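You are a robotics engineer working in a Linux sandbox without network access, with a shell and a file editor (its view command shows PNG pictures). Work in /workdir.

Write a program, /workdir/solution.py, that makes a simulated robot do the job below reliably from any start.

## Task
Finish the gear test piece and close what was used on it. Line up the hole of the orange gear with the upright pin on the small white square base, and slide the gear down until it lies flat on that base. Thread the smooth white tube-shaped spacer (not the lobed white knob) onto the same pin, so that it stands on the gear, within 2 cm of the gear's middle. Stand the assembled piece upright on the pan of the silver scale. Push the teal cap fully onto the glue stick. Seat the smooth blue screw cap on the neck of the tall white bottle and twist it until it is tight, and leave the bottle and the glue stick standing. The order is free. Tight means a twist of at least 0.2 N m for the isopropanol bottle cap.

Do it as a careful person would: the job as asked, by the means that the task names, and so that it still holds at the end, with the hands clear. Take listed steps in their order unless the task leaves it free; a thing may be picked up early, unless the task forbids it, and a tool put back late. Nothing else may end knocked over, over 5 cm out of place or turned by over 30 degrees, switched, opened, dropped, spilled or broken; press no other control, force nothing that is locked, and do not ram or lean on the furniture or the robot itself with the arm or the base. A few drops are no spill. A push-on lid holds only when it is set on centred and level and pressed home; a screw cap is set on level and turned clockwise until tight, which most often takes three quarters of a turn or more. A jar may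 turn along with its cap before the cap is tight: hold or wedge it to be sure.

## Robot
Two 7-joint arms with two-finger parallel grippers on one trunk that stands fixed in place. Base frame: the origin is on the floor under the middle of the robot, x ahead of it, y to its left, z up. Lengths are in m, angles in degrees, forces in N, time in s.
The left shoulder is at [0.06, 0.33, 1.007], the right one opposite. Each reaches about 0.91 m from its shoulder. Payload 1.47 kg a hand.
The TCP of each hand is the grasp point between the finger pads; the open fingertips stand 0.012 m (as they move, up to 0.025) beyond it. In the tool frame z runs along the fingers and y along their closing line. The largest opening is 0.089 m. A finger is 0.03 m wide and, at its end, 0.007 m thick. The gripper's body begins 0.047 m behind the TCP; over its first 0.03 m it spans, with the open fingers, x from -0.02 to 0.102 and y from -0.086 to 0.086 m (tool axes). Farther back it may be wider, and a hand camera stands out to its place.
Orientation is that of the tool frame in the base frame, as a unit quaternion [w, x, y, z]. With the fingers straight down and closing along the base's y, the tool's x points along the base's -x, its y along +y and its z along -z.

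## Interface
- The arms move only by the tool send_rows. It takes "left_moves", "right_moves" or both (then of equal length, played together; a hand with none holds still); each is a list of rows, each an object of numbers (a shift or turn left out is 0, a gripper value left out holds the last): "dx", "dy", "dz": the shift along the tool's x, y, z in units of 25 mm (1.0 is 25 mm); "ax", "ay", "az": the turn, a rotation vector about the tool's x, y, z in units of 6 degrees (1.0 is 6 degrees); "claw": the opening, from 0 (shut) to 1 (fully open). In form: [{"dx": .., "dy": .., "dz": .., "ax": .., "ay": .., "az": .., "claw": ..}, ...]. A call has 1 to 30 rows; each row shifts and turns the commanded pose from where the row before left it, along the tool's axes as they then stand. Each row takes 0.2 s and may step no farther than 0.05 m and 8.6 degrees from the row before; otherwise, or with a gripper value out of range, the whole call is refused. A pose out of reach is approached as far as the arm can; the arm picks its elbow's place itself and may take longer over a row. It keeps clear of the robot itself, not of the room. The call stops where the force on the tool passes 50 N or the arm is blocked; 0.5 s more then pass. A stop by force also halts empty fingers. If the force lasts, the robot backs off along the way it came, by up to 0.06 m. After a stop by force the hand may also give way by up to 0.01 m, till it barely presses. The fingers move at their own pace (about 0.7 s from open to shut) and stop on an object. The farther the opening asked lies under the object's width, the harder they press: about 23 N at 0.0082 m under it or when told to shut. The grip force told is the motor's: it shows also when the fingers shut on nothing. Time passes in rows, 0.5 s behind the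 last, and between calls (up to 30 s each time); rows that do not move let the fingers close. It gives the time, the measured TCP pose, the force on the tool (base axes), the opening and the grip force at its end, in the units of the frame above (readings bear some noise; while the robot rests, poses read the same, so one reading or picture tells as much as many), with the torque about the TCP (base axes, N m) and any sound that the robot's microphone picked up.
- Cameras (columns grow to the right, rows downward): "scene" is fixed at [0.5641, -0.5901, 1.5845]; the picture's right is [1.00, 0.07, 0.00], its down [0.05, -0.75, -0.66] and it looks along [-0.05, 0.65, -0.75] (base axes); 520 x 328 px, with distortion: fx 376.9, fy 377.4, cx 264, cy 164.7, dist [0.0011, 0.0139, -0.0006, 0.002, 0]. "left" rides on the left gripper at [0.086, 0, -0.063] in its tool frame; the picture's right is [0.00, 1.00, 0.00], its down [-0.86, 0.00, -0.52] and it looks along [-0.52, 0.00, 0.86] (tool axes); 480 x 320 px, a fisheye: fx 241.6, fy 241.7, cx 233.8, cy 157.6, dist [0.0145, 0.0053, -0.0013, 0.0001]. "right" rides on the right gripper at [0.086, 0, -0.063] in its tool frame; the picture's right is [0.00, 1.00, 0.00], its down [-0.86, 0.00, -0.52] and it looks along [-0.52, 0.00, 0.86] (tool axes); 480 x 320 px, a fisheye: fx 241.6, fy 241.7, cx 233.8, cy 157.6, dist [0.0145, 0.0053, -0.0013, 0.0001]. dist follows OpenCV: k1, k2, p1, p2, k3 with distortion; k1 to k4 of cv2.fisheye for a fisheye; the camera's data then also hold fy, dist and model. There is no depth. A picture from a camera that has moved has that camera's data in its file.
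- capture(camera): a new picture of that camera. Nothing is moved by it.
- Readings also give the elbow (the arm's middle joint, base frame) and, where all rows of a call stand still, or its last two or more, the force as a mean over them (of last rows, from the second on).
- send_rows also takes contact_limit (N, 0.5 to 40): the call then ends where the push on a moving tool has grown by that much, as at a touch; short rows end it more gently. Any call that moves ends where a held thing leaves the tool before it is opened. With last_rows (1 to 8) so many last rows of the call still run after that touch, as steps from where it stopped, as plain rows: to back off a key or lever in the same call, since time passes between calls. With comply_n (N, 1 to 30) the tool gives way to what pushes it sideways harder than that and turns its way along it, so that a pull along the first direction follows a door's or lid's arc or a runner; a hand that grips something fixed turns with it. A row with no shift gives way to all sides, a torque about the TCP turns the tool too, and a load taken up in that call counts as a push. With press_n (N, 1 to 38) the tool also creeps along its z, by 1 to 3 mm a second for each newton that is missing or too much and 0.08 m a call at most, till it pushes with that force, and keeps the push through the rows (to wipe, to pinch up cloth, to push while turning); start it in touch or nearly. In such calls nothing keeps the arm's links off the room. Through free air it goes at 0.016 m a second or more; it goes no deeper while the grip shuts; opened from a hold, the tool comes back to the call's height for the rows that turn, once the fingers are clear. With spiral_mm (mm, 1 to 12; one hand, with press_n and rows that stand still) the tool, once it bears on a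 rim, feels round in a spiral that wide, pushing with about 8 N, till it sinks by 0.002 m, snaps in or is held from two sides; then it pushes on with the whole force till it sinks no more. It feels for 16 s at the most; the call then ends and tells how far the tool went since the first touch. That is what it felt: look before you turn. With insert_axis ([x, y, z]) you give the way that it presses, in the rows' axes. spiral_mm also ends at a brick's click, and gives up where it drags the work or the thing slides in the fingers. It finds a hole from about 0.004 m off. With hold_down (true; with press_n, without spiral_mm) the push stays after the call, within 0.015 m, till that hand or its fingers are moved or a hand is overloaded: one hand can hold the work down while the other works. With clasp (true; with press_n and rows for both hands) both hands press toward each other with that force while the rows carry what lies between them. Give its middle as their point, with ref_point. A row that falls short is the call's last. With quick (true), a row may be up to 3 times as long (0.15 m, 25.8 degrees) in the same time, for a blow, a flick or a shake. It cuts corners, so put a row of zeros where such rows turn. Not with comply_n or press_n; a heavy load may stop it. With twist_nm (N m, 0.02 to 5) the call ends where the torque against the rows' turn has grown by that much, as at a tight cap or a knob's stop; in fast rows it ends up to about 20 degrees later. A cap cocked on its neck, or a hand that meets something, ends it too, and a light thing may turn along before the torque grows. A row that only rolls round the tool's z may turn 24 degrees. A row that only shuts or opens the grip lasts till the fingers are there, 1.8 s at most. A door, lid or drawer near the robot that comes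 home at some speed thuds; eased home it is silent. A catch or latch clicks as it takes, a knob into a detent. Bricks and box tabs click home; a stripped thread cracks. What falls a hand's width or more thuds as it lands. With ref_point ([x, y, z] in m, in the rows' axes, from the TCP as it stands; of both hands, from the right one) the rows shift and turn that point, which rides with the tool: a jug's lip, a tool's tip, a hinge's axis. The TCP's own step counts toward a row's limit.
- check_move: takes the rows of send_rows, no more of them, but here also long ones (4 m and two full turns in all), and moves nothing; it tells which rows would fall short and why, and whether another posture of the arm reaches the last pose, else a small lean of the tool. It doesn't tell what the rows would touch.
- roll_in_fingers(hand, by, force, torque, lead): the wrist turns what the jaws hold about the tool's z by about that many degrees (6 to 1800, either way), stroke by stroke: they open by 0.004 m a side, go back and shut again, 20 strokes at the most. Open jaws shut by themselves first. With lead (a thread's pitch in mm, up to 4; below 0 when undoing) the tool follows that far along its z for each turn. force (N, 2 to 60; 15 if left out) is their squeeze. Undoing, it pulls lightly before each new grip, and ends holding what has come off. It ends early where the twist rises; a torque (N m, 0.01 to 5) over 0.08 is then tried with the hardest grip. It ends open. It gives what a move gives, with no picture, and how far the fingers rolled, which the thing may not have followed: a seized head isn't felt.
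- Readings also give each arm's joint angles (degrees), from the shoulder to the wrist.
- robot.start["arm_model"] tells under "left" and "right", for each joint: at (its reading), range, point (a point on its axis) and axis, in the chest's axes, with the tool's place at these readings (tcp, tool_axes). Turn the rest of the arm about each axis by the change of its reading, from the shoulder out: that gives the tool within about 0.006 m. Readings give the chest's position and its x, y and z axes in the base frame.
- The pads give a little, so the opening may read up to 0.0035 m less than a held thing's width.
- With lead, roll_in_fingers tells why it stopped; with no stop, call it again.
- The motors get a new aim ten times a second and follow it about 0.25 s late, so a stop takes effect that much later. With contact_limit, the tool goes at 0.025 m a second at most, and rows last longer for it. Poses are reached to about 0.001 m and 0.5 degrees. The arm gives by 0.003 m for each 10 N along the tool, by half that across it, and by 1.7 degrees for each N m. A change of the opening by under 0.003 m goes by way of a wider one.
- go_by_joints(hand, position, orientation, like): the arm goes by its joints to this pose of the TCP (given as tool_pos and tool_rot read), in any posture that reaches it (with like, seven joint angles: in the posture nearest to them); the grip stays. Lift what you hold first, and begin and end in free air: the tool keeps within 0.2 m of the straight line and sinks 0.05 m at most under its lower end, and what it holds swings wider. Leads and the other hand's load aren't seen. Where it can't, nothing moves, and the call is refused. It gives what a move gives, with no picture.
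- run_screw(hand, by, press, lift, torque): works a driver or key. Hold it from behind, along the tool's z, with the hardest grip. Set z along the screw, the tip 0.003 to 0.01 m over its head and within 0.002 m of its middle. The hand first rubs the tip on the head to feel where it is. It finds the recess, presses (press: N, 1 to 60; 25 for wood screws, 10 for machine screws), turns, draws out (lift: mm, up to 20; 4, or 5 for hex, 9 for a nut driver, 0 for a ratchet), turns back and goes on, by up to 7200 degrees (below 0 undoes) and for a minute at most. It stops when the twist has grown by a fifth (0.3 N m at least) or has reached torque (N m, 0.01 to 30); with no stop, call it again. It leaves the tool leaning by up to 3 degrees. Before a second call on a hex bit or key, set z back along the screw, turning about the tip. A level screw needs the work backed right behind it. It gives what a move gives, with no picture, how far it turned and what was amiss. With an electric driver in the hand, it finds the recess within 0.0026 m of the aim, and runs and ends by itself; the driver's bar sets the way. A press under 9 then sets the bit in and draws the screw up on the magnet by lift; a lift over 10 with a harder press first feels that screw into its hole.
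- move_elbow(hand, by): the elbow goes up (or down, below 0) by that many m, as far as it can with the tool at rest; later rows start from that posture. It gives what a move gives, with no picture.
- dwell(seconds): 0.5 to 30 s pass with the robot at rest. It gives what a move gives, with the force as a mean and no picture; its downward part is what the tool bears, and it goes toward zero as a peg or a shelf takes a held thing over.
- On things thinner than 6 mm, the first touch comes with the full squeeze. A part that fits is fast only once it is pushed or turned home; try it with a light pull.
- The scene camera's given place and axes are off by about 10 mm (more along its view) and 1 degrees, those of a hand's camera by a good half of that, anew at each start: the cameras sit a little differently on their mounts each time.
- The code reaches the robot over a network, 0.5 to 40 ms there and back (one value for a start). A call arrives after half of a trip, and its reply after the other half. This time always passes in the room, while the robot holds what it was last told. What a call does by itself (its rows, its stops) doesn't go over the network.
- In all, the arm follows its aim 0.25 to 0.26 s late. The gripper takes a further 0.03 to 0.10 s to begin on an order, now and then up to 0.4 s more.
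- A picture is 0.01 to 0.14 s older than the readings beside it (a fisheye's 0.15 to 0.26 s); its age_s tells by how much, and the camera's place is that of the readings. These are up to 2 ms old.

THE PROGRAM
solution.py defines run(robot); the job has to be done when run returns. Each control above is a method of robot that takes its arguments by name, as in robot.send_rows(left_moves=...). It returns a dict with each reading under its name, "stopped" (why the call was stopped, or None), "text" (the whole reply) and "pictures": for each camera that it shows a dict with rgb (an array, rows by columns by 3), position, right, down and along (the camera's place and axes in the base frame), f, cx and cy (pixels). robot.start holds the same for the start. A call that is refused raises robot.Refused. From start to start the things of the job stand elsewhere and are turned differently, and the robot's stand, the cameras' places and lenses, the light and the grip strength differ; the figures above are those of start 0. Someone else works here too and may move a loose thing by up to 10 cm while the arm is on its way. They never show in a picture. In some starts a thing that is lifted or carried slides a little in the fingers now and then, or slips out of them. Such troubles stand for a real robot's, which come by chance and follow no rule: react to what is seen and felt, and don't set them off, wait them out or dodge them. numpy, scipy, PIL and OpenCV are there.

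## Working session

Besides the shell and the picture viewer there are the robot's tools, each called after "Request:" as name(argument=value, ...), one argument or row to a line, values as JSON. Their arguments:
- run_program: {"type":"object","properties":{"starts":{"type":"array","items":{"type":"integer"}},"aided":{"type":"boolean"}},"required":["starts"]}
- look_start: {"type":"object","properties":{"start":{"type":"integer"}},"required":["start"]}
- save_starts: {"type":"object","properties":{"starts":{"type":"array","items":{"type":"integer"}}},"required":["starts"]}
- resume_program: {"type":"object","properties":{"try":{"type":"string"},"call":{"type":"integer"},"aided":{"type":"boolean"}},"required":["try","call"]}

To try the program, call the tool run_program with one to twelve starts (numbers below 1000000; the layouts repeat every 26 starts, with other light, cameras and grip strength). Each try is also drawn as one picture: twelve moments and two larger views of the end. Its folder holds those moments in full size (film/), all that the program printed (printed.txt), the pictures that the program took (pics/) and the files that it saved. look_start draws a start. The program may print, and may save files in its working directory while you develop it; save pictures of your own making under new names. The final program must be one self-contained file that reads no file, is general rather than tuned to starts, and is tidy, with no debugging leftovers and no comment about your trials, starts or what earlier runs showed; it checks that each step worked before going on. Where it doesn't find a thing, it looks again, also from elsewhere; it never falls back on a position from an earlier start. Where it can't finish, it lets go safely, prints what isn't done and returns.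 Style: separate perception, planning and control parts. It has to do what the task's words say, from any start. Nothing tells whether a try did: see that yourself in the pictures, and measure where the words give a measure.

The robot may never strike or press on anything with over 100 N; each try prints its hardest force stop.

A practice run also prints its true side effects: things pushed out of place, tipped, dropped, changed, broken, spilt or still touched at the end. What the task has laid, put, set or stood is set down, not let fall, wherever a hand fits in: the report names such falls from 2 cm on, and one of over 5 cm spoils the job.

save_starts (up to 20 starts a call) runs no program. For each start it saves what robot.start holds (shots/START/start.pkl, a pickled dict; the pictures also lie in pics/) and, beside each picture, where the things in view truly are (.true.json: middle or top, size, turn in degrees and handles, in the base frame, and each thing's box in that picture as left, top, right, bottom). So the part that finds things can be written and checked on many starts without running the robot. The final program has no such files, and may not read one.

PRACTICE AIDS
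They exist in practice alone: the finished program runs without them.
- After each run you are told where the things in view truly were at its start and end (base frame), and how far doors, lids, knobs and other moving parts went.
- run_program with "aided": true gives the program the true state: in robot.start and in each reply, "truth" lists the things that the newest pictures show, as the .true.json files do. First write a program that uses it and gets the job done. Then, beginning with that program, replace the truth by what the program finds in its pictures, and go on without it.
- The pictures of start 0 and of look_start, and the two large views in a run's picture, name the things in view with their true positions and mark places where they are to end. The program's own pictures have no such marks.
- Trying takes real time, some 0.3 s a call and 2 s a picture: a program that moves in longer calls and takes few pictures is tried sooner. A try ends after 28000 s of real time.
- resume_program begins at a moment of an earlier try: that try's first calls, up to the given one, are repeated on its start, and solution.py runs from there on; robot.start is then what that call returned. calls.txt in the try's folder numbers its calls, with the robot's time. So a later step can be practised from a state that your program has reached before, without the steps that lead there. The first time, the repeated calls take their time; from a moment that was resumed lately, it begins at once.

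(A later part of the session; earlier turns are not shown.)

```bash
cd /workdir && cat src/p4_job.py src/dev_wrap.py
```

```text
# --------------------------------------------------------------------------------------
# Skills: looking for things, going to them, picking them up and putting them down
# --------------------------------------------------------------------------------------

TILTS = (0.0, 12.0, -12.0, 22.0, -22.0)
FREE_STEP, CARRY_STEP = 0.035, 0.018
SEARCH_RADIUS = 0.2

# The fingers are asked to stop wider than the gear, so that a base that slips from them
# does not leave them closed on the parts above it.
BASE_GRIP = 0.0555


class Skills:
    def __init__(self, robot):
        self.start = robot.start
        self.arms = Arms(robot)
        self.cameras = Cameras()
        self.scene = self.planner = None
        self.loads = dict.fromkeys(HANDS)
        self.doubtful = set(SHAPES)

    # ---- looking ----

    def view(self, hand):
        return self.cameras.view(hand, self.arms.picture(hand), self.arms.opening(hand))

    def tour(self, ahead):
        views = []
        for poses in zip(*(survey_poses(hand, ahead) for hand in HANDS)):
            self.arms.move({hand: [pose] for hand, pose in zip(HANDS, poses)})
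            views += [self.view(hand) for hand in HANDS]
        return views

    def survey(self):
        """Calibrate the cameras and find all things, with a second round for any not found."""
        views = [self.cameras.view(hand, self.start["pictures"][hand], FULL_OPENING) for hand in HANDS]
        views += self.tour(0.0)
        scene = Scene(self.cameras.calibrate(views))
        names = sorted(SHAPES, key=lambda name: name != "scale")
        missing = [name for name in names if not scene.recognise(name, views)]
        if missing:
            views += self.tour(-0.06)
            missing = [name for name in missing if not scene.recognise(name, views)]
        scene.bench = Bench(scene.height, views, scene.places)
        self.scene, self.planner, self.doubtful = scene, Planner(scene), set(missing)

    def observe(self, hand, name):
        """Measure the thing from where the hand is; returns the view, or None if it has gone."""
        view, load, covers = self.view(hand), self.loads[hand], self.scene.covers(name)
        if load:
            covers.append(solid(load.name, load.place_at(self.arms.pose(hand)).foot))
        place = locate(name, self.scene.places[name].foot, [view], covers)
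        if place is None:
            self.doubtful.add(name)
            return None
        self.scene.move(name, place)
        return view

    def search(self, name):
        """Look for the thing from three sides of its last place, and then all over the bench."""
        if not (name in self.scene.places and self.search_nearby(name)):
            self.unload()
            for hand in HANDS:
                self.park(hand)
            if not self.scene.recognise(name, self.tour(0.02)):
                raise Trouble(f"the {name} is nowhere to be seen")
        self.doubtful -= set(self.scene.pile(name))

    def search_nearby(self, name):
        foot, views = self.scene.places[name].foot, []
        hand = max(nearest_first(foot), key=lambda hand: bool(self.loads[hand]))
        self.park(other_hand(hand))
        height = max(self.scene.height + 0.18, self.scene.top(name) + 0.09)
        area = [(middle - SEARCH_RADIUS, middle + SEARCH_RADIUS) for middle in foot[:2]]
        for pose in search_poses(hand, np.array([*foot[:2], height])):
            self.travel(hand, self.planner.lifted_clear(pose, self.loads[hand]))
            views.append(self.view(hand))
            if len(views) > 1 and self.scene.recognise(name, views, area):
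                return True
        return False

    # ---- moving ----

    def nearest_hands(self, name):
        foot = self.scene.places[name].foot
        return sorted(HANDS, key=lambda hand: level_distance(self.arms.pose(hand).point, foot))

    def holding(self, hand):
        return self.arms.holds(hand, SHAPES[self.loads[hand].name].grip_width)

    def go(self, hand, route):
        """Follow the waypoints, more slowly with a load, and see that the load is still held."""
        load = self.loads[hand]
        self.arms.move({hand: route}, CARRY_STEP if load else FREE_STEP)
        if load and not self.holding(hand):
            raise Trouble(f"the {load.name} slipped from the fingers")

    def travel(self, hand, goal):
        load = self.loads[hand]
        level = goal.point[2] if load else self.scene.height + 0.135
        self.go(hand, self.planner.route(hand, self.arms.pose(hand), goal, self.arms.opening(hand),
                                         load, level))

    def park(self, hand):
        if np.linalg.norm(self.arms.pose(hand).point - parking_pose(hand).point) > 0.02:
            self.travel(hand, parking_pose(hand))

    def rise(self, hand, height):
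        pose = self.arms.pose(hand)
        if pose.point[2] < height:
            self.arms.play({hand: self.arms.rows(hand, [pose.at_height(height)], CARRY_STEP)})

    def approach(self, hand, name, plan):
        """Go and look at the thing until it is where the plan expects; returns pose and view."""
        for _ in range(4):
            poses, expected = plan(), self.scene.places[name].foot
            if not poses:
                raise Trouble(f"the {hand} hand cannot get at the {name}")
            self.travel(hand, poses[1])
            view = self.observe(hand, name)
            if view is None:
                self.search(name)
            elif level_distance(self.scene.places[name].foot, expected) < 0.006:
                return poses[0], view
        raise Trouble(f"the {name} is not where it was seen")

    def confirm(self, hand, name):
        """Step back and see that the thing stands where it was put."""
        top = max(map(self.scene.top, self.scene.pile(name)))
        below = fingertip_length(self.arms.opening(hand))
        self.arms.play({hand: self.arms.rows(hand, [look_pose(self.arms.pose(hand), top, below)])})
        if not self.observe(hand, name):
            raise Trouble(f"the {name} is not where it was put")

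    # ---- picking up and putting down ----

    def pick(self, hand, name, tilt=0.0, wanted_spin=180.0):
        self.park(other_hand(hand))
        self.arms.set_opening(hand, wide_opening(name))
        grasp, _ = self.approach(hand, name, lambda: self.planner.grasp(hand, name, tilt, wanted_spin))
        self.grip(hand, name, grasp)

    def grip(self, hand, name, planned):
        """From the look pose, go down on the thing and shut the fingers on it."""
        arms, scene = self.arms, self.scene
        place, yaw = scene.places[name], planned.yaw
        if name == "axle":
            yaw += (place.yaw - yaw + 45) % 90 - 45
        grasp = grasp_pose(name, place.foot, yaw, planned.tilt)
        hover = grasp.at_height(max(map(scene.top, scene.pile(name))) + 0.03)
        self.go(hand, [grasp.at_height(arms.pose(hand).point[2]), hover])
        if not self.observe(hand, name) or level_distance(scene.places[name].foot, place.foot) > 0.004:
            raise Trouble(f"the {name} has been moved")
        if name == "axle":
            grasp = self.feel_for_ground(hand, grasp)
        elif arms.feel_towards(hand, grasp) and arms.height_over(hand, grasp) > 0.003:
            raise Trouble(f"the fingers met something at the {name}")
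        arms.settle(hand, grasp)
        arms.set_opening(hand, BASE_GRIP if name == "axle" else 0.0)
        if not arms.holds(hand, SHAPES[name].grip_width):
            arms.set_opening(hand, wide_opening(name))
            raise Trouble(f"the fingers missed the {name}")
        load = Load.taken(name, place, arms.pose(hand))
        self.loads[hand] = replace(load, foot=load.foot * [1, 0, 1])
        scene.carried = set(scene.pile(name))

    def feel_for_ground(self, hand, grasp):
        """The grasp at which the shut fingertips just clear the ground beside the thin base."""
        swing = fingertip_length(BASE_SIDE) - fingertip_length(self.arms.opening(hand))
        touch = grasp.shifted(swing * grasp.axes[:, 2])
        self.go(hand, [grasp.shifted(UP * 0.012)])
        touched = self.arms.feel_towards(hand, touch.shifted(-UP * 0.006))
        if not touched or self.arms.height_over(hand, touch) > 0.003:
            raise Trouble("the fingers did not find the ground beside the axle")
        return grasp.shifted(UP * (self.arms.height_over(hand, touch) + 0.0005))

    def release(self, hand, foot):
        """Open the fingers, note where the load now stands and lift the hand clear of it."""
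        load, pose = self.loads[hand], self.arms.pose(hand)
        self.arms.set_opening(hand, wide_opening(load.name))
        self.loads[hand], self.scene.carried = None, set()
        self.scene.move(load.name, Place(foot, load.place_at(pose).yaw))
        self.rise(hand, max(map(self.scene.top, self.scene.pile(load.name))) + 0.035)

    def ground_under_load(self, hand):
        return self.scene.ground(self.loads[hand].place_at(self.arms.pose(hand)).foot)

    def set_down(self, hand, pose):
        """Lower the load until the ground bears it, let go, and see that it stands."""
        name = self.loads[hand].name
        self.go(hand, [pose.at_height(self.arms.pose(hand).point[2]), pose.shifted(UP * 0.012)])
        touched = self.arms.feel_towards(hand, pose.shifted(-UP * 0.008))
        if not touched or self.arms.height_over(hand, pose) > 0.008:
            raise Trouble(f"the {name} did not come down on the ground")
        self.release(hand, self.ground_under_load(hand))
        self.confirm(hand, name)

    def put_aside(self, hand, hands):
        """Put the load down on the nearest roomy spot that these hands reach."""
        load = self.loads[hand]
        spot = self.planner.free_spot(load.name, self.ground_under_load(hand), hands)
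        plan = self.planner.delivery(hand, load, spot, spot[2])
        if not plan:
            raise Trouble(f"there is no room to put the {load.name} down")
        self.travel(hand, plan[0].shifted(UP * CARRY_ABOVE))
        self.set_down(hand, plan[0])

    def unload(self):
        for hand in HANDS:
            if self.loads[hand]:
                self.put_aside(hand, [hand])

    def relocate(self, name):
        """Move the thing to where both hands reach it, and first the bottle if it is in the way."""
        self.unload()
        places = self.scene.places
        choice = self.planner.one_handed(name, lambda hand, load: True, TILTS)
        if choice:
            self.pick(choice[0], name, choice[1])
            self.put_aside(choice[0], HANDS)
        elif (name != "bottle" and "bottle" in places
              and level_distance(places["bottle"].foot, places[name].foot) < ELBOW_ROOM["bottle"]):
            self.relocate("bottle")
        else:
            raise Trouble(f"no hand can get at the {name}")

    def fetch(self, name, deliver, tilts=(0.0,)):
        """Get the thing into a hand that can deliver it, moving it nearer first if need be."""
        for hand, load in self.loads.items():
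            if load and load.name == name and deliver(hand, load):
                return hand
        self.unload()
        for _ in range(3):
            choice = self.planner.one_handed(name, deliver, tilts)
            if choice:
                self.pick(choice[0], name, choice[1])
                return choice[0]
            self.relocate(name)
        raise Trouble(f"no hand can deliver the {name}")

    def note_lost_loads(self):
        for hand, load in self.loads.items():
            if load and not self.holding(hand):
                self.doubtful.add(load.name)
                self.release(hand, self.ground_under_load(hand))


# --------------------------------------------------------------------------------------
# The job: every step is looked at beforehand, checked afterwards and tried again if need be
# --------------------------------------------------------------------------------------

ATTEMPTS = 8
PECKS = [np.zeros(3), *circle(0.0012, 4)]
SLIDE_PUSH, GLUE_CAP_PUSH = 5.0, 11.0
TIGHT_ENOUGH, TWIST_AIM = 0.25, 0.32
THREAD_START, FULL_SPIN = 100.0, 300.0


class Job(Skills):
    def __init__(self, robot):
        super().__init__(robot)
        self.holder = None

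    # ---- putting a part on its carrier ----

    def bring_over_carrier(self, part, usable=lambda hand: True):
        """Fetch the part and line it up; returns the hand and the pose at which it will be home."""
        def deliver(hand, load):
            return self.planner.seating(hand, load) and usable(hand)

        carrier, nominal = SEATS[part][0], Load.taken(part, Place(UP), grasp_pose(part, UP, 0.0))
        if not any(deliver(hand, nominal) for hand in HANDS):
            self.relocate(carrier)
        hand = self.fetch(part, deliver)
        pose, view = self.approach(hand, carrier, lambda: self.planner.seating(hand, self.loads[hand]))
        self.loads[hand] = measure_load(self.loads[hand], view)
        home = self.loads[hand].pose_for(self.scene.seat(part), pose.yaw)
        self.go(hand, [home.at_height(self.arms.pose(hand).point[2]), self.over_rim(part, home)])
        self.loads[hand] = measure_load(self.loads[hand], self.view(hand))
        return hand, self.loads[hand].pose_for(self.scene.seat(part), pose.yaw)

    @staticmethod
    def over_rim(part, home):
        carrier, height = SEATS[part]
        return home.shifted(UP * (SHAPES[carrier].height - height + 0.005))

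    def lower_home(self, hand, home, slack):
        """Feel the load down its carrier, trying again close by wherever it sticks."""
        arms, part = self.arms, self.loads[hand].name
        for peck in PECKS:
            aim = home.shifted(peck)
            arms.settle(hand, self.over_rim(part, aim))
            if not arms.feel_towards(hand, aim.shifted(-UP * 0.006)):
                self.doubtful.add(SEATS[part][0])
                raise Trouble(f"there is nothing under the {part}")
            inside = arms.height_over(hand, self.over_rim(part, home)) < -0.009
            if inside and arms.height_over(hand, home) > slack:
                arms.press(hand, SLIDE_PUSH)
            if not self.holding(hand):
                raise Trouble(f"the {part} slipped from the fingers")
            if arms.height_over(hand, home) <= slack:
                return
            self.go(hand, [arms.pose(hand).at_height(self.over_rim(part, home).point[2])])
        raise Trouble(f"the {part} does not go onto the {SEATS[part][0]}")

    def leave_seated(self, hand):
        part = self.loads[hand].name
        self.release(hand, self.scene.seat(part))
        self.confirm(hand, part)

    # ---- the test piece ----

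    def finish_piece(self):
        scene = self.scene
        for part in ("gear", "spacer"):
            if not scene.seated(part):
                hand, home = self.bring_over_carrier(part)
                self.lower_home(hand, home, 0.0035)
                self.leave_seated(hand)
        if scene.carried or level_distance(scene.places["axle"].foot, scene.places["scale"].foot) > 0.025:
            hand = self.fetch("axle", self.planner.weighing, TILTS)
            pose, _ = self.approach(hand, "scale", lambda: self.planner.weighing(hand, self.loads[hand]))
            self.set_down(hand, pose)
        for part in ("gear", "spacer"):
            if not scene.seated(part):
                raise Trouble(f"the {part} has come off the pin")

    # ---- the glue stick ----

    def take_seated(self, part, hands, wanted_spin=180.0):
        for hand in hands:
            if self.planner.grasp(hand, part, 0.0, wanted_spin):
                self.pick(hand, part, 0.0, wanted_spin)
                return hand
        raise Trouble(f"no hand can get at the {part}")

    def cap_glue_stick(self):
        arms = self.arms
        if self.scene.seated("glue cap"):
            hand = self.take_seated("glue cap", self.nearest_hands("glue stick"))
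            home = arms.pose(hand)
        else:
            hand, home = self.bring_over_carrier("glue cap")
            self.lower_home(hand, home, 0.005)
        arms.press(hand, SLIDE_PUSH)
        snapped = arms.press(hand, GLUE_CAP_PUSH) or arms.press(hand, 1.6 * GLUE_CAP_PUSH)
        if not snapped and arms.height_over(hand, home) > 0.002:
            raise Trouble("the glue cap did not go home")
        self.leave_seated(hand)

    # ---- the bottle ----

    def hold_bottle(self, hand):
        """Take the bottle's body from the side, while the other hand's camera watches its cap."""
        arms, foot = self.arms, self.scene.places["bottle"].foot
        arms.set_opening(hand, FULL_OPENING)
        for hold, run_in in self.planner.holds(hand):
            above = run_in.shifted(-0.03 * heading(hold.yaw)).at_height(hold.point[2] + 0.08)
            route = [above.at_height(above.point[2] + 0.05), above, run_in]
            if arms.can_follow(hand, route + [hold]):
                break
        else:
            raise Trouble("no hand can hold the bottle")
        self.holder = (hand, route[::-1])
        arms.move({hand: route})
        if (not self.observe(other_hand(hand), "bottle cap")
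                or level_distance(self.scene.places["bottle"].foot, foot) > 0.004):
            raise Trouble("the bottle has been moved")
        if arms.feel_towards(hand, hold) and level_distance(arms.pose(hand).point, hold.point) > 0.004:
            raise Trouble("the fingers met the bottle")
        arms.set_opening(hand, 0.0)
        if not arms.holds(hand, 2 * SHAPES["bottle"].radius):
            raise Trouble("the fingers missed the bottle")

    def free_bottle(self):
        if self.holder:
            (hand, route), self.holder = self.holder, None
            self.arms.set_opening(hand, FULL_OPENING)
            self.arms.move({hand: route + [parking_pose(hand)]}, 0.025)

    def turn_cap(self, hand, angle, twist=TWIST_AIM, step=7.0):
        """Turn clockwise about the bottle's axis, pressing lightly; returns whether it got hard."""
        start, axis = self.arms.pose(hand), self.scene.places["bottle"].foot
        angle = min(angle, spin(hand, start) - SPIN_RANGE[0])
        route = [Pose(axis + yaw_turn(-turn) @ (start.point - axis), start.yaw - turn)
                 for turn in np.arange(step, angle, step)]
        return bool(route and self.arms.play({hand: self.arms.rows(hand, route)},
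                                             press_n=SLIDE_PUSH, twist_nm=twist))

    def tighten(self, hand):
        """Turn on while the wrist allows; returns whether the cap bears the twist that is asked."""
        hard = self.turn_cap(hand, 360.0)
        for _ in range(3):
            if not hard:
                break
            twist = self.arms.twist(hand)
            if twist > TIGHT_ENOUGH:
                return True
            hard = self.turn_cap(hand, 60.0, TWIST_AIM + 0.04 - twist, 2.0)
        return False

    def cap_bottle(self):
        def usable(hand):
            return self.planner.holds(other_hand(hand))

        def plan(hand):
            return self.planner.grasp(hand, "bottle cap", 0.0, FULL_SPIN)

        if not self.scene.seated("bottle cap"):
            hand, home = self.bring_over_carrier("bottle cap", usable)
            self.lower_home(hand, home, 0.005)
            self.turn_cap(hand, THREAD_START)
            self.leave_seated(hand)
        hands = [hand for hand in self.nearest_hands("bottle") if plan(hand) and usable(hand)]
        if not hands:
            self.relocate("bottle")
            raise Trouble("the bottle had to be moved to be held")
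        hand = hands[0]
        self.park(other_hand(hand))
        self.arms.set_opening(hand, wide_opening("bottle cap"))
        for _ in range(4):
            if not self.holder:
                self.approach(hand, "bottle cap", lambda: plan(hand))
                self.hold_bottle(other_hand(hand))
            self.grip(hand, "bottle cap", self.approach(hand, "bottle cap", lambda: plan(hand))[0])
            tight = self.tighten(hand)
            self.release(hand, self.scene.seat("bottle cap"))
            if tight:
                self.free_bottle()
                return self.confirm(hand, "bottle cap")
        raise Trouble("the bottle cap does not get tight")

    # ---- the whole ----

    def recover(self):
        """Let go of what stands by itself, and take note of anything that has been lost."""
        for hand, load in self.loads.items():
            if load and self.scene.seated(load.name):
                self.release(hand, self.scene.seat(load.name))
        self.free_bottle()
        self.note_lost_loads()

    def attempt(self, step, things):
        """Try a step until it works; after repeated trouble all its things are sought anew."""
        for count in range(ATTEMPTS):
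            try:
                self.recover()
                if count and count % 3 == 0:
                    self.doubtful |= set(things)
                for name in things:
                    if name in self.doubtful and name not in self.scene.carried:
                        self.search(name)
                step()
                return True
            except Trouble as trouble:
                print(f"Trouble: {trouble}")
        return False

    def withdraw(self):
        """Put down whatever is still held and take both hands out of the way."""
        for action in (self.recover, self.unload, *(partial(self.park, hand) for hand in HANDS)):
            try:
                action()
            except Trouble as trouble:
                print(f"Trouble: {trouble}")

    def run(self):
        steps = (("the test piece, assembled and on the scale", self.finish_piece,
                  ("scale", "axle", "gear", "spacer")),
                 ("the cap on the glue stick", self.cap_glue_stick, ("glue cap", "glue stick")),
                 ("the cap tight on the bottle", self.cap_bottle, ("bottle cap", "bottle")))
        try:
            self.survey()
        except Trouble as trouble:
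            print(f"Nothing is done, as the bench could not be surveyed: {trouble}")
            return
        for title, step, things in steps:
            print(f"{'Done' if self.attempt(step, things) else 'Not done'}: {title}")
        self.withdraw()


def run(robot):
    Job(robot).run()

# ---- development wrapper
import pickle as _pk, traceback as _tb, sys as _sys
np.set_printoptions(precision=2,suppress=True,linewidth=200)
TN={'printed gear':'gear','printed spacer':'spacer','printed test axle':'axle','glue stick':'glue stick','glue stick cap':'glue cap','isopropanol bottle':'bottle','isopropanol bottle cap':'bottle cap','kitchen scale pan':'scale'}
TRUE={}; ROBOT=[]; LOG=[]; NOTES=[]
def note(*a,loud=False):
    NOTES.append('   # '+' '.join(map(str,a)))
    if loud: _pr(len(LOG),*a)
def _truth(r):
    t=r.get('truth') or []
    for x in (t if isinstance(t,list) else t['things']):
        if x['name'] in TN and not(x['name']=='printed gear' and (x['size'][0]<.045 or x['centre'][0]>.84)): TRUE[TN[x['name']]]=x
class _Spy:
    def __init__(s,r): s.r=r; s.start=r.start; s.Refused=r.Refused; _truth(r.start)
    def __getattr__(s,n):
        def f(**k):
            fr=_sys._getframe(1); st=[]
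            while fr: st.append(fr.f_code.co_name); fr=fr.f_back
            st=[x for x in st[::-1] if x not in('call','play','<lambda>','<listcomp>','<module>')]; st=st[st.index('_main')+2:] if '_main' in st else st
            r=getattr(s.r,n)(**k); _truth(r); LOG.append((n,k,r,st))
            hs=[h for h in HANDS if h+'_moves' in k]
            line=f"{len(LOG)} {n} {'/'.join(st)} "+str({a:b for a,b in k.items() if 'moves' not in a} or '')
            if n=='send_rows':
                for h in hs: line+=f" | {h[0]} t{r['clock']} {r[h+'_tool_pos']} F{r[h+'_force']} Tz{r[h+'_wrist_torque'][2]} w{r[h+'_width']} j7 {r[h+'_joint angles'][6]}"
                line+=f" {r.get('heard') or ''} {r['stopped'] or ''}"
            if n=='check_move': line+=r['text'][:300]
            if n!='dwell' or 'twist' in st: NOTES.append(line+(str([r[h+'_wrist_torque'] for h in HANDS]) if n=='dwell' else ''))
            return r
        return f
_ml=measure_load
def measure_load(load,view):
    n=_ml(load,view); t=TRUE.get(load.name)
    if t:
        f=(np.r_[t['centre'][:2],t['foot_top_z'][0]]-view.tool_point)@view.tool_axes
        note('in hand',load.name,'change',(n.foot-load.foot)*1e3,'true',(f-load.foot)*1e3,t['tilt'],loud=abs(n.foot-load.foot)[[0,2]].max()>.0015)
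    else: note('in hand',load.name,'change',(n.foot-load.foot)*1e3,loud=abs(n.foot-load.foot)[[0,2]].max()>.0015)
    return n
_me=measure
def measure(name,foot,views,reach,covers=()):
    p,q=_me(name,foot,views,reach,covers); note('measure',name,len(views),f'q {q:.2f}',(p.foot*1e3).round(1),(p.foot-foot)[:2]*1e3,loud=reach==.008 and q<.62)
    return p,q
_pr=print
def print(*a):
    NOTES.append('   ! '+' '.join(map(str,a)))
    if not str(a[0]).startswith('Done'): _pr(len(LOG),*a)
_real=run
def _main(r): _real(r)
def run(robot):
    spy=_Spy(robot); ROBOT.append(spy)
    try: _main(spy)
    except Exception: print(_tb.format_exc()[-900:])
    finally:
        _pk.dump((robot.start,LOG),open('log.pkl','wb')); open('notes.txt','w').write('\n'.join(NOTES)+'\n')
```

```bash
cd /workdir && ls runs | tail -8 && ls runs/016_start21 && cut -c1-230 runs/016_start21/notes.txt | sed -n '95,215p'
```

```text
013_start7
013_start8
013_start9
014_start0
015_start1
015_start21
016_start16
016_start21
calls.txt
film
film.png
log.pkl
notes.txt
pics
printed.txt
solution.py
99 send_rows run/attempt/finish_piece/leave_seated/confirm  | l t133.6 [0.5594, 0.2886, 0.8674] F[0.3, 0.2, 0.2] Tz0.02 w0.0482 j7 -0.8  
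101 capture run/attempt/finish_piece/leave_seated/confirm/observe/view/picture {'camera': 'left'}
   # measure spacer 1 q 0.95 [599.5 286.8 782.6] [0.71 1.58]
102 send_rows run/attempt/finish_piece/fetch/relocate/pick/set_opening  | l t136.0 [0.5596, 0.2884, 0.8674] F[-0.3, 0.1, 0.1] Tz0.01 w0.0779 j7 -0.8  
103 send_rows run/attempt/finish_piece/fetch/relocate/pick/approach/travel/go/move  | l t137.8 [0.5604, 0.2781, 0.8587] F[-0.3, 0.0, -0.3] Tz0.02 w0.0779 j7 14.2  
105 capture run/attempt/finish_piece/fetch/relocate/pick/approach/observe/view/picture {'camera': 'left'}
   # measure axle 1 q 0.91 [599.4 285.2 759.6] [-0.12 -1.53]
106 send_rows run/attempt/finish_piece/fetch/relocate/pick/grip/go/move  | l t140.3 [0.5998, 0.2852, 0.8376] F[-0.4, -1.3, 0.0] Tz0.01 w0.0779 j7 9.8  
108 capture run/attempt/finish_piece/fetch/relocate/pick/grip/observe/view/picture {'camera': 'left'}
   # measure axle 1 q 0.90 [599.4 285.5 759.6] [0.04 0.28]
109 send_rows run/attempt/finish_piece/fetch/relocate/pick/grip/feel_for_ground/go/move  | l t142.6 [0.5991, 0.2881, 0.7934] F[-0.3, -0.8, -0.6] Tz-0.01 w0.0779 j7 7.6  
110 send_rows run/attempt/finish_piece/fetch/relocate/pick/grip/feel_for_ground/feel_towards {'contact_limit': 4.0} | l t145.0 [0.5993, 0.2861, 0.7763] F[-0.1, 0.5, 0.3] Tz-0.01 w0.0779 j7 6.9  stopped in row 9 (left hand): the fo
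111 send_rows run/attempt/finish_piece/fetch/relocate/pick/grip/settle/move  | l t145.9 [0.6001, 0.2853, 0.7805] F[0.1, 0.0, 0.1] Tz0.01 w0.0779 j7 7.2  
112 send_rows run/attempt/finish_piece/fetch/relocate/pick/grip/settle/move  | l t146.9 [0.5991, 0.2858, 0.7817] F[0.0, -0.1, 0.0] Tz0.02 w0.0779 j7 7.2  
113 send_rows run/attempt/finish_piece/fetch/relocate/pick/grip/settle/move  | l t147.8 [0.5987, 0.2873, 0.7816] F[0.1, -0.1, 0.5] Tz0.0 w0.0779 j7 7.1  
114 send_rows run/attempt/finish_piece/fetch/relocate/pick/grip/settle/move  | l t148.8 [0.5997, 0.2867, 0.7805] F[-1.2, 0.1, 0.3] Tz0.02 w0.0779 j7 7.1  
115 send_rows run/attempt/finish_piece/fetch/relocate/pick/grip/settle/move  | l t149.7 [0.599, 0.2858, 0.7815] F[0.0, 0.6, 0.2] Tz-0.01 w0.0779 j7 7.2  
116 send_rows run/attempt/finish_piece/fetch/relocate/pick/grip/set_opening  | l t150.8 [0.599, 0.2859, 0.7815] F[-0.2, -0.5, -0.7] Tz0.01 w0.06 j7 7.3  
117 send_rows run/attempt/finish_piece/fetch/relocate/put_aside/travel/go/move  | l t152.8 [0.5793, 0.2428, 0.8178] F[-0.8, -0.8, -0.3] Tz-0.01 w0.0552 j7 39.4  stopped in row 8 (left hand): the held thing left the tool; the comma
   ! Trouble: the move was stopped: stopped in row 8 (left hand): the held thing left the tool; the commanded pose is now the measured one
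118 send_rows run/attempt/recover/note_lost_loads/release/set_opening  | l t153.8 [0.5799, 0.2449, 0.8176] F[0.0, 0.1, 0.5] Tz0.01 w0.0783 j7 39.3  
119 send_rows run/attempt/recover/note_lost_loads/release/rise  | l t154.9 [0.58, 0.2447, 0.8435] F[-0.2, -0.5, 0.9] Tz0.01 w0.0783 j7 40.9  
120 send_rows run/attempt/search/search_nearby/travel/go/move  | l t157.9 [0.6285, 0.2343, 0.9396] F[-0.6, 0.7, 0.4] Tz0.0 w0.0783 j7 -5.7  
122 capture run/attempt/search/search_nearby/view/picture {'camera': 'left'}
123 send_rows run/attempt/search/search_nearby/travel/go/move  | l t162.5 [0.5805, 0.1939, 0.9392] F[0.3, -0.4, -0.5] Tz-0.02 w0.0783 j7 -77.0  
125 capture run/attempt/search/search_nearby/view/picture {'camera': 'left'}
   # measure spacer 2 q 0.57 [586.1 293.  759.6] [ 1.46 -1.3 ]
   # measure spacer 2 q 0.48 [602.1 307.2 759.6] [-0.06 -2.12]
   # measure spacer 2 q 0.11 [410.9  41.8 759.6] [ 1.24 -4.97]
   # measure spacer 2 q 0.93 [599.3 285.5 782.6] [-0.39 -1.37]
   # measure axle 2 q 0.99 [599.1 284.5 759.6] [-0.22 -0.97]
126 send_rows run/attempt/finish_piece/fetch/relocate/pick/set_opening  | l t164.7 [0.5805, 0.1939, 0.9392] F[-0.1, -0.1, -0.6] Tz0.01 w0.0783 j7 -77.0  
127 send_rows run/attempt/finish_piece/fetch/relocate/pick/approach/travel/go/move  | l t169.2 [0.5593, 0.2755, 0.8585] F[0.3, -0.2, -0.6] Tz0.0 w0.0783 j7 16.8  
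129 capture run/attempt/finish_piece/fetch/relocate/pick/approach/observe/view/picture {'camera': 'left'}
   # measure axle 1 q 0.90 [599.  284.  759.6] [-0.32 -1.47]
130 send_rows run/attempt/finish_piece/fetch/relocate/pick/grip/go/move  | l t171.7 [0.5991, 0.2845, 0.838] F[0.3, -0.5, 0.1] Tz-0.01 w0.0783 j7 12.2  
132 capture run/attempt/finish_piece/fetch/relocate/pick/grip/observe/view/picture {'camera': 'left'}
   # measure axle 1 q 0.90 [598.9 284.1 759.6] [-0.07  0.11]
133 send_rows run/attempt/finish_piece/fetch/relocate/pick/grip/feel_for_ground/go/move  | l t174.0 [0.5992, 0.2854, 0.7957] F[-0.2, 0.2, 0.5] Tz0.0 w0.0783 j7 10.3  
134 send_rows run/attempt/finish_piece/fetch/relocate/pick/grip/feel_for_ground/feel_towards {'contact_limit': 4.0} | l t176.4 [0.5991, 0.2856, 0.7763] F[-0.7, -0.3, 1.4] Tz0.01 w0.0783 j7 9.8  stopped in row 9 (left hand): the fo
135 send_rows run/attempt/finish_piece/fetch/relocate/pick/grip/settle/move  | l t177.3 [0.5984, 0.2855, 0.7803] F[-1.4, -0.5, 0.7] Tz-0.02 w0.0783 j7 9.5  
136 send_rows run/attempt/finish_piece/fetch/relocate/pick/grip/settle/move  | l t178.2 [0.5992, 0.2852, 0.7817] F[-0.1, -0.1, 0.1] Tz-0.01 w0.0783 j7 10.2  
137 send_rows run/attempt/finish_piece/fetch/relocate/pick/grip/settle/move  | l t179.2 [0.5992, 0.2852, 0.7816] F[0.3, 0.8, 1.2] Tz-0.01 w0.0783 j7 10.2  
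138 send_rows run/attempt/finish_piece/fetch/relocate/pick/grip/settle/move  | l t180.1 [0.598, 0.2855, 0.7817] F[0.5, -0.2, -0.1] Tz0.01 w0.0783 j7 9.7  
139 send_rows run/attempt/finish_piece/fetch/relocate/pick/grip/settle/move  | l t181.1 [0.5992, 0.2858, 0.7813] F[0.4, -0.2, 0.3] Tz0.01 w0.0783 j7 9.7  
140 send_rows run/attempt/finish_piece/fetch/relocate/pick/grip/set_opening  | l t182.5 [0.5991, 0.2856, 0.7814] F[-0.2, -0.5, 1.1] Tz0.01 w0.06 j7 10.1  
141 send_rows run/attempt/finish_piece/fetch/relocate/put_aside/travel/go/move  | l t184.6 [0.5781, 0.2356, 0.8175] F[0.0, -1.3, -0.1] Tz-0.01 w0.0554 j7 46.3  stopped in row 8 (left hand): the held thing left the tool; the comman
   ! Trouble: the move was stopped: stopped in row 8 (left hand): the held thing left the tool; the commanded pose is now the measured one
142 send_rows run/attempt/recover/note_lost_loads/release/set_opening  | l t185.6 [0.5782, 0.2377, 0.8174] F[0.4, -1.8, -0.7] Tz0.03 w0.0782 j7 46.1  
143 send_rows run/attempt/recover/note_lost_loads/release/rise  | l t186.7 [0.5785, 0.2382, 0.8436] F[0.4, -0.1, 0.1] Tz-0.04 w0.0782 j7 47.2  
144 send_rows run/attempt/search/search_nearby/travel/go/move  | l t189.6 [0.626, 0.2257, 0.9397] F[0.2, -0.5, -0.5] Tz-0.01 w0.0782 j7 -5.4  
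146 capture run/attempt/search/search_nearby/view/picture {'camera': 'left'}
147 send_rows run/attempt/search/search_nearby/travel/go/move  | l t194.3 [0.5772, 0.1842, 0.9396] F[-0.4, 0.3, 0.3] Tz0.01 w0.0782 j7 -76.0  
149 capture run/attempt/search/search_nearby/view/picture {'camera': 'left'}
   # measure spacer 2 q 0.55 [582.5 287.2 759.6] [ 2.05 -1.61]
   # measure spacer 2 q 0.51 [598.7 300.9 759.6] [ 0.77 -0.45]
   # measure spacer 2 q 0.11 [410.8  39.9 759.6] [ 2.92 -1.38]
   # measure spacer 2 q 1.00 [595.7 279.2 782.6] [2.77 0.33]
   # measure axle 2 q 0.99 [595.7 279.2 759.6] [0.03 0.02]
150 send_rows run/attempt/finish_piece/fetch/relocate/pick/set_opening  | l t196.4 [0.5773, 0.1843, 0.9396] F[-0.1, -0.9, 0.1] Tz0.01 w0.0782 j7 -75.9  
151 send_rows run/attempt/finish_piece/fetch/relocate/pick/approach/travel/go/move  | l t200.9 [0.5597, 0.2668, 0.8587] F[1.1, -0.1, -0.1] Tz0.01 w0.0782 j7 23.8  
153 capture run/attempt/finish_piece/fetch/relocate/pick/approach/observe/view/picture {'camera': 'left'}
   # measure axle 1 q 0.98 [595.7 279.  759.6] [-0.03 -0.16]
154 send_rows run/attempt/finish_piece/fetch/relocate/pick/grip/go/move  | l t203.4 [0.5942, 0.2805, 0.8375] F[0.4, 0.0, -0.1] Tz0.01 w0.0782 j7 19.7  
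156 capture run/attempt/finish_piece/fetch/relocate/pick/grip/observe/view/picture {'camera': 'left'}
   # measure axle 1 q 0.89 [595.7 278.9 759.6] [ 0.07 -0.12]
157 send_rows run/attempt/finish_piece/fetch/relocate/pick/grip/feel_for_ground/go/move  | l t205.7 [0.596, 0.2805, 0.7957] F[0.0, 0.1, 0.6] Tz0.0 w0.0782 j7 18.2  
158 send_rows run/attempt/finish_piece/fetch/relocate/pick/grip/feel_for_ground/feel_towards {'contact_limit': 4.0} | l t208.2 [0.596, 0.2794, 0.7764] F[0.1, 0.3, 1.2] Tz0.01 w0.0782 j7 17.6  stopped in row 10 (left hand): the for
159 send_rows run/attempt/finish_piece/fetch/relocate/pick/grip/settle/move  | l t209.1 [0.5952, 0.2799, 0.7795] F[0.3, 0.2, 0.1] Tz-0.01 w0.0782 j7 17.7  
160 send_rows run/attempt/finish_piece/fetch/relocate/pick/grip/settle/move  | l t210.0 [0.5956, 0.281, 0.7817] F[0.6, 0.2, -0.1] Tz0.0 w0.0782 j7 17.7  
161 send_rows run/attempt/finish_piece/fetch/relocate/pick/grip/settle/move  | l t211.0 [0.5953, 0.2796, 0.782] F[0.1, 0.7, -0.4] Tz-0.02 w0.0782 j7 17.9  
162 send_rows run/attempt/finish_piece/fetch/relocate/pick/grip/settle/move  | l t211.9 [0.5954, 0.2796, 0.7819] F[-0.6, 0.1, 0.6] Tz-0.02 w0.0782 j7 17.9  
163 send_rows run/attempt/finish_piece/fetch/relocate/pick/grip/settle/move  | l t212.8 [0.5959, 0.2805, 0.782] F[-0.1, 0.4, 0.0] Tz-0.04 w0.0782 j7 17.8  
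164 send_rows run/attempt/finish_piece/fetch/relocate/pick/grip/set_opening  | l t214.3 [0.5959, 0.2803, 0.7818] F[0.6, 0.2, 0.3] Tz-0.02 w0.0599 j7 17.5  
165 send_rows run/attempt/finish_piece/fetch/relocate/put_aside/travel/go/move  | l t218.3 [0.539, 0.1523, 0.7968] F[-0.7, -1.0, -0.2] Tz-0.01 w0.0599 j7 107.8  
166 send_rows run/attempt/finish_piece/fetch/relocate/put_aside/set_down/go/move  | l t219.4 [0.5402, 0.1524, 0.7932] F[0.4, -0.3, -0.9] Tz0.01 w0.0599 j7 107.4  
167 send_rows run/attempt/finish_piece/fetch/relocate/put_aside/set_down/feel_towards {'contact_limit': 4.0} | l t221.2 [0.5402, 0.1518, 0.7819] F[0.2, -0.6, 0.9] Tz0.03 w0.0599 j7 107.3  stopped in row 6 (left hand): the force on
168 send_rows run/attempt/finish_piece/fetch/relocate/put_aside/set_down/release/set_opening  | l t222.3 [0.5401, 0.1518, 0.7818] F[-0.2, 0.0, -0.2] Tz0.03 w0.0783 j7 107.3  
169 send_rows run/attempt/finish_piece/fetch/relocate/put_aside/set_down/release/rise  | l t223.8 [0.5401, 0.1518, 0.8419] F[0.2, 0.6, -0.5] Tz0.02 w0.0783 j7 111.2  
170 send_rows run/attempt/finish_piece/fetch/relocate/put_aside/set_down/confirm  | l t225.0 [0.5488, 0.1114, 0.8611] F[1.1, -0.6, -0.4] Tz0.0 w0.0783 j7 115.2  
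172 capture run/attempt/finish_piece/fetch/relocate/put_aside/set_down/confirm/observe/view/picture {'camera': 'left'}
   # measure axle 1 q 1.00 [541.  150.7 759.6] [0.56 0.49]
173 send_rows run/attempt/finish_piece/fetch/pick/park/travel/go/move  | l t230.6 [0.3079, 0.5519, 1.1043] F[0.5, -0.2, 0.0] Tz-0.02 w0.0783 j7 -0.2  
174 send_rows run/attempt/finish_piece/fetch/pick/set_opening  | r t231.5 [0.3101, -0.5499, 1.1046] F[-0.5, 0.5, 0.1] Tz-0.01 w0.0782 j7 -11.9  
175 send_rows run/attempt/finish_piece/fetch/pick/approach/travel/go/move  | r t237.3 [0.5468, 0.1106, 0.8574] F[-0.6, 0.6, -0.1] Tz-0.04 w0.0782 j7 -77.7  
177 capture run/attempt/finish_piece/fetch/pick/approach/observe/view/picture {'camera': 'right'}
   # measure axle 1 q 1.00 [541.6 151.4 759.6] [0.61 0.71]
178 send_rows run/attempt/finish_piece/fetch/pick/grip/go/move  | r t239.7 [0.541, 0.1514, 0.8374] F[-0.8, 0.0, 0.0] Tz-0.02 w0.0782 j7 -74.5  
180 capture run/attempt/finish_piece/fetch/pick/grip/observe/view/picture {'camera': 'right'}
   # measure axle 1 q 1.00 [541.5 151.9 759.6] [-0.15  0.56]
181 send_rows run/attempt/finish_piece/fetch/pick/grip/feel_for_ground/go/move  | r t242.1 [0.541, 0.1532, 0.7958] F[-0.6, 0.3, -0.1] Tz-0.01 w0.0782 j7 -75.7  
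182 send_rows run/attempt/finish_piece/fetch/pick/grip/feel_for_ground/feel_towards {'contact_limit': 4.0} | r t244.3 [0.5409, 0.1525, 0.779] F[0.5, -0.3, 1.0] Tz0.02 w0.0782 j7 -75.9  stopped in row 9 (right hand): the force on t
183 send_rows run/attempt/finish_piece/fetch/pick/grip/settle/move  | r t245.3 [0.5414, 0.1515, 0.7839] F[-0.3, -0.5, -0.4] Tz-0.01 w0.0782 j7 -76.1  
184 send_rows run/attempt/finish_piece/fetch/pick/grip/set_opening  | r t246.2 [0.5415, 0.1514, 0.7841] F[0.3, -0.3, 0.3] Tz-0.01 w0.0602 j7 -76.1  
185 send_rows run/attempt/finish_piece/approach/travel/go/move  | r t252.9 [0.7865, -0.1508, 0.8363] F[-0.3, -0.3, -0.8] Tz0.03 w0.0602 j7 -11.4  
186 send_rows run/attempt/finish_piece/approach/travel/go/move  | r t254.0 [0.7876, -0.1508, 0.8166] F[0.6, 0.4, 0.5] Tz-0.01 w0.0602 j7 -11.1  
188 capture run/attempt/finish_piece/approach/observe/view/picture {'camera': 'right'}
   # measure scale 1 q 0.94 [ 790.2 -151.2  759.6] [ 1.32 -0.54]
189 send_rows run/attempt/finish_piece/set_down/go/move  | r t256.8 [0.7884, -0.1501, 0.8148] F[0.9, -0.7, -0.3] Tz0.02 w0.0602 j7 -10.4  
190 send_rows run/attempt/finish_piece/set_down/feel_towards {'contact_limit': 4.0} | r t258.7 [0.7881, -0.15, 0.8022] F[0.8, -0.5, 1.0] Tz0.0 w0.0602 j7 -10.8  stopped in row 7 (right hand): the force on the tool changed by as mu
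191 send_rows run/attempt/finish_piece/set_down/release/set_opening  | r t259.7 [0.788, -0.15, 0.802] F[-0.3, -0.5, -0.5] Tz0.01 w0.0781 j7 -10.8  
192 send_rows run/attempt/finish_piece/set_down/release/rise  | r t261.2 [0.7888, -0.1502, 0.8599] F[-0.1, 0.2, 0.2] Tz0.01 w0.0781 j7 -9.1  
193 send_rows run/attempt/finish_piece/set_down/confirm  | r t262.3 [0.7497, -0.1573, 0.8756] F[0.4, 1.2, -0.3] Tz0.06 w0.0781 j7 -12.8  
195 capture run/attempt/finish_piece/set_down/confirm/observe/view/picture {'camera': 'right'}
   # measure axle 1 q 0.07 [ 798.6 -142.6  777.6] [9.57 7.45]
   ! Trouble: the axle is not where it was put
196 send_rows run/attempt/search/search_nearby/travel/go/move  | r t265.0 [0.7023, -0.1716, 0.94] F[-0.8, -0.2, 0.4] Tz0.0 w0.0781 j7 -13.9  
198 capture run/attempt/search/search_nearby/view/picture {'camera': 'right'}
199 send_rows run/attempt/search/search_nearby/travel/go/move  | r t269.6 [0.7127, -0.2214, 0.9381] F[0.1, -0.8, 0.0] Tz0.0 w0.0781 j7 58.3  
201 capture run/attempt/search/search_nearby/view/picture {'camera': 'right'}
   # measure scale 2 q 0.99 [ 790.4 -150.9  759.6] [ 7.87 -0.88]
202 send_rows run/attempt/search/search_nearby/travel/go/move  | r t275.6 [0.7003, -0.1724, 0.9391] F[-0.4, -0.3, 0.6] Tz0.0 w0.0781 j7 -13.8  
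204 capture run/attempt/search/search_nearby/view/picture {'camera': 'right'}
205 send_rows run/attempt/search/search_nearby/travel/go/move  | r t280.2 [0.7129, -0.2188, 0.9394] F[0.0, 0.1, 0.1] Tz0.03 w0.0781 j7 58.8  
207 capture run/attempt/search/search_nearby/view/picture {'camera': 'right'}
   # measure spacer 2 q 0.24 [ 712.6 -281.1  759.6] [ 3.59 -1.  ]
   # measure spacer 2 q 0.46 [ 952.  -197.5  759.6] [0.47 0.07]
   # measure spacer 2 q 0.42 [ 934.9 -259.8  759.6] [ 0.91 -2.17]
   # measure spacer 2 q 0.36 [ 930.5 -207.8  782.6] [ 1.45 -0.24]
   # measure spacer 2 q 0.45 [ 915.7 -263.6  782.6] [ 1.68 -1.05]
   # measure spacer 2 q 0.27 [ 932.5 -257.7  782.6] [ 0.98 -2.64]
```

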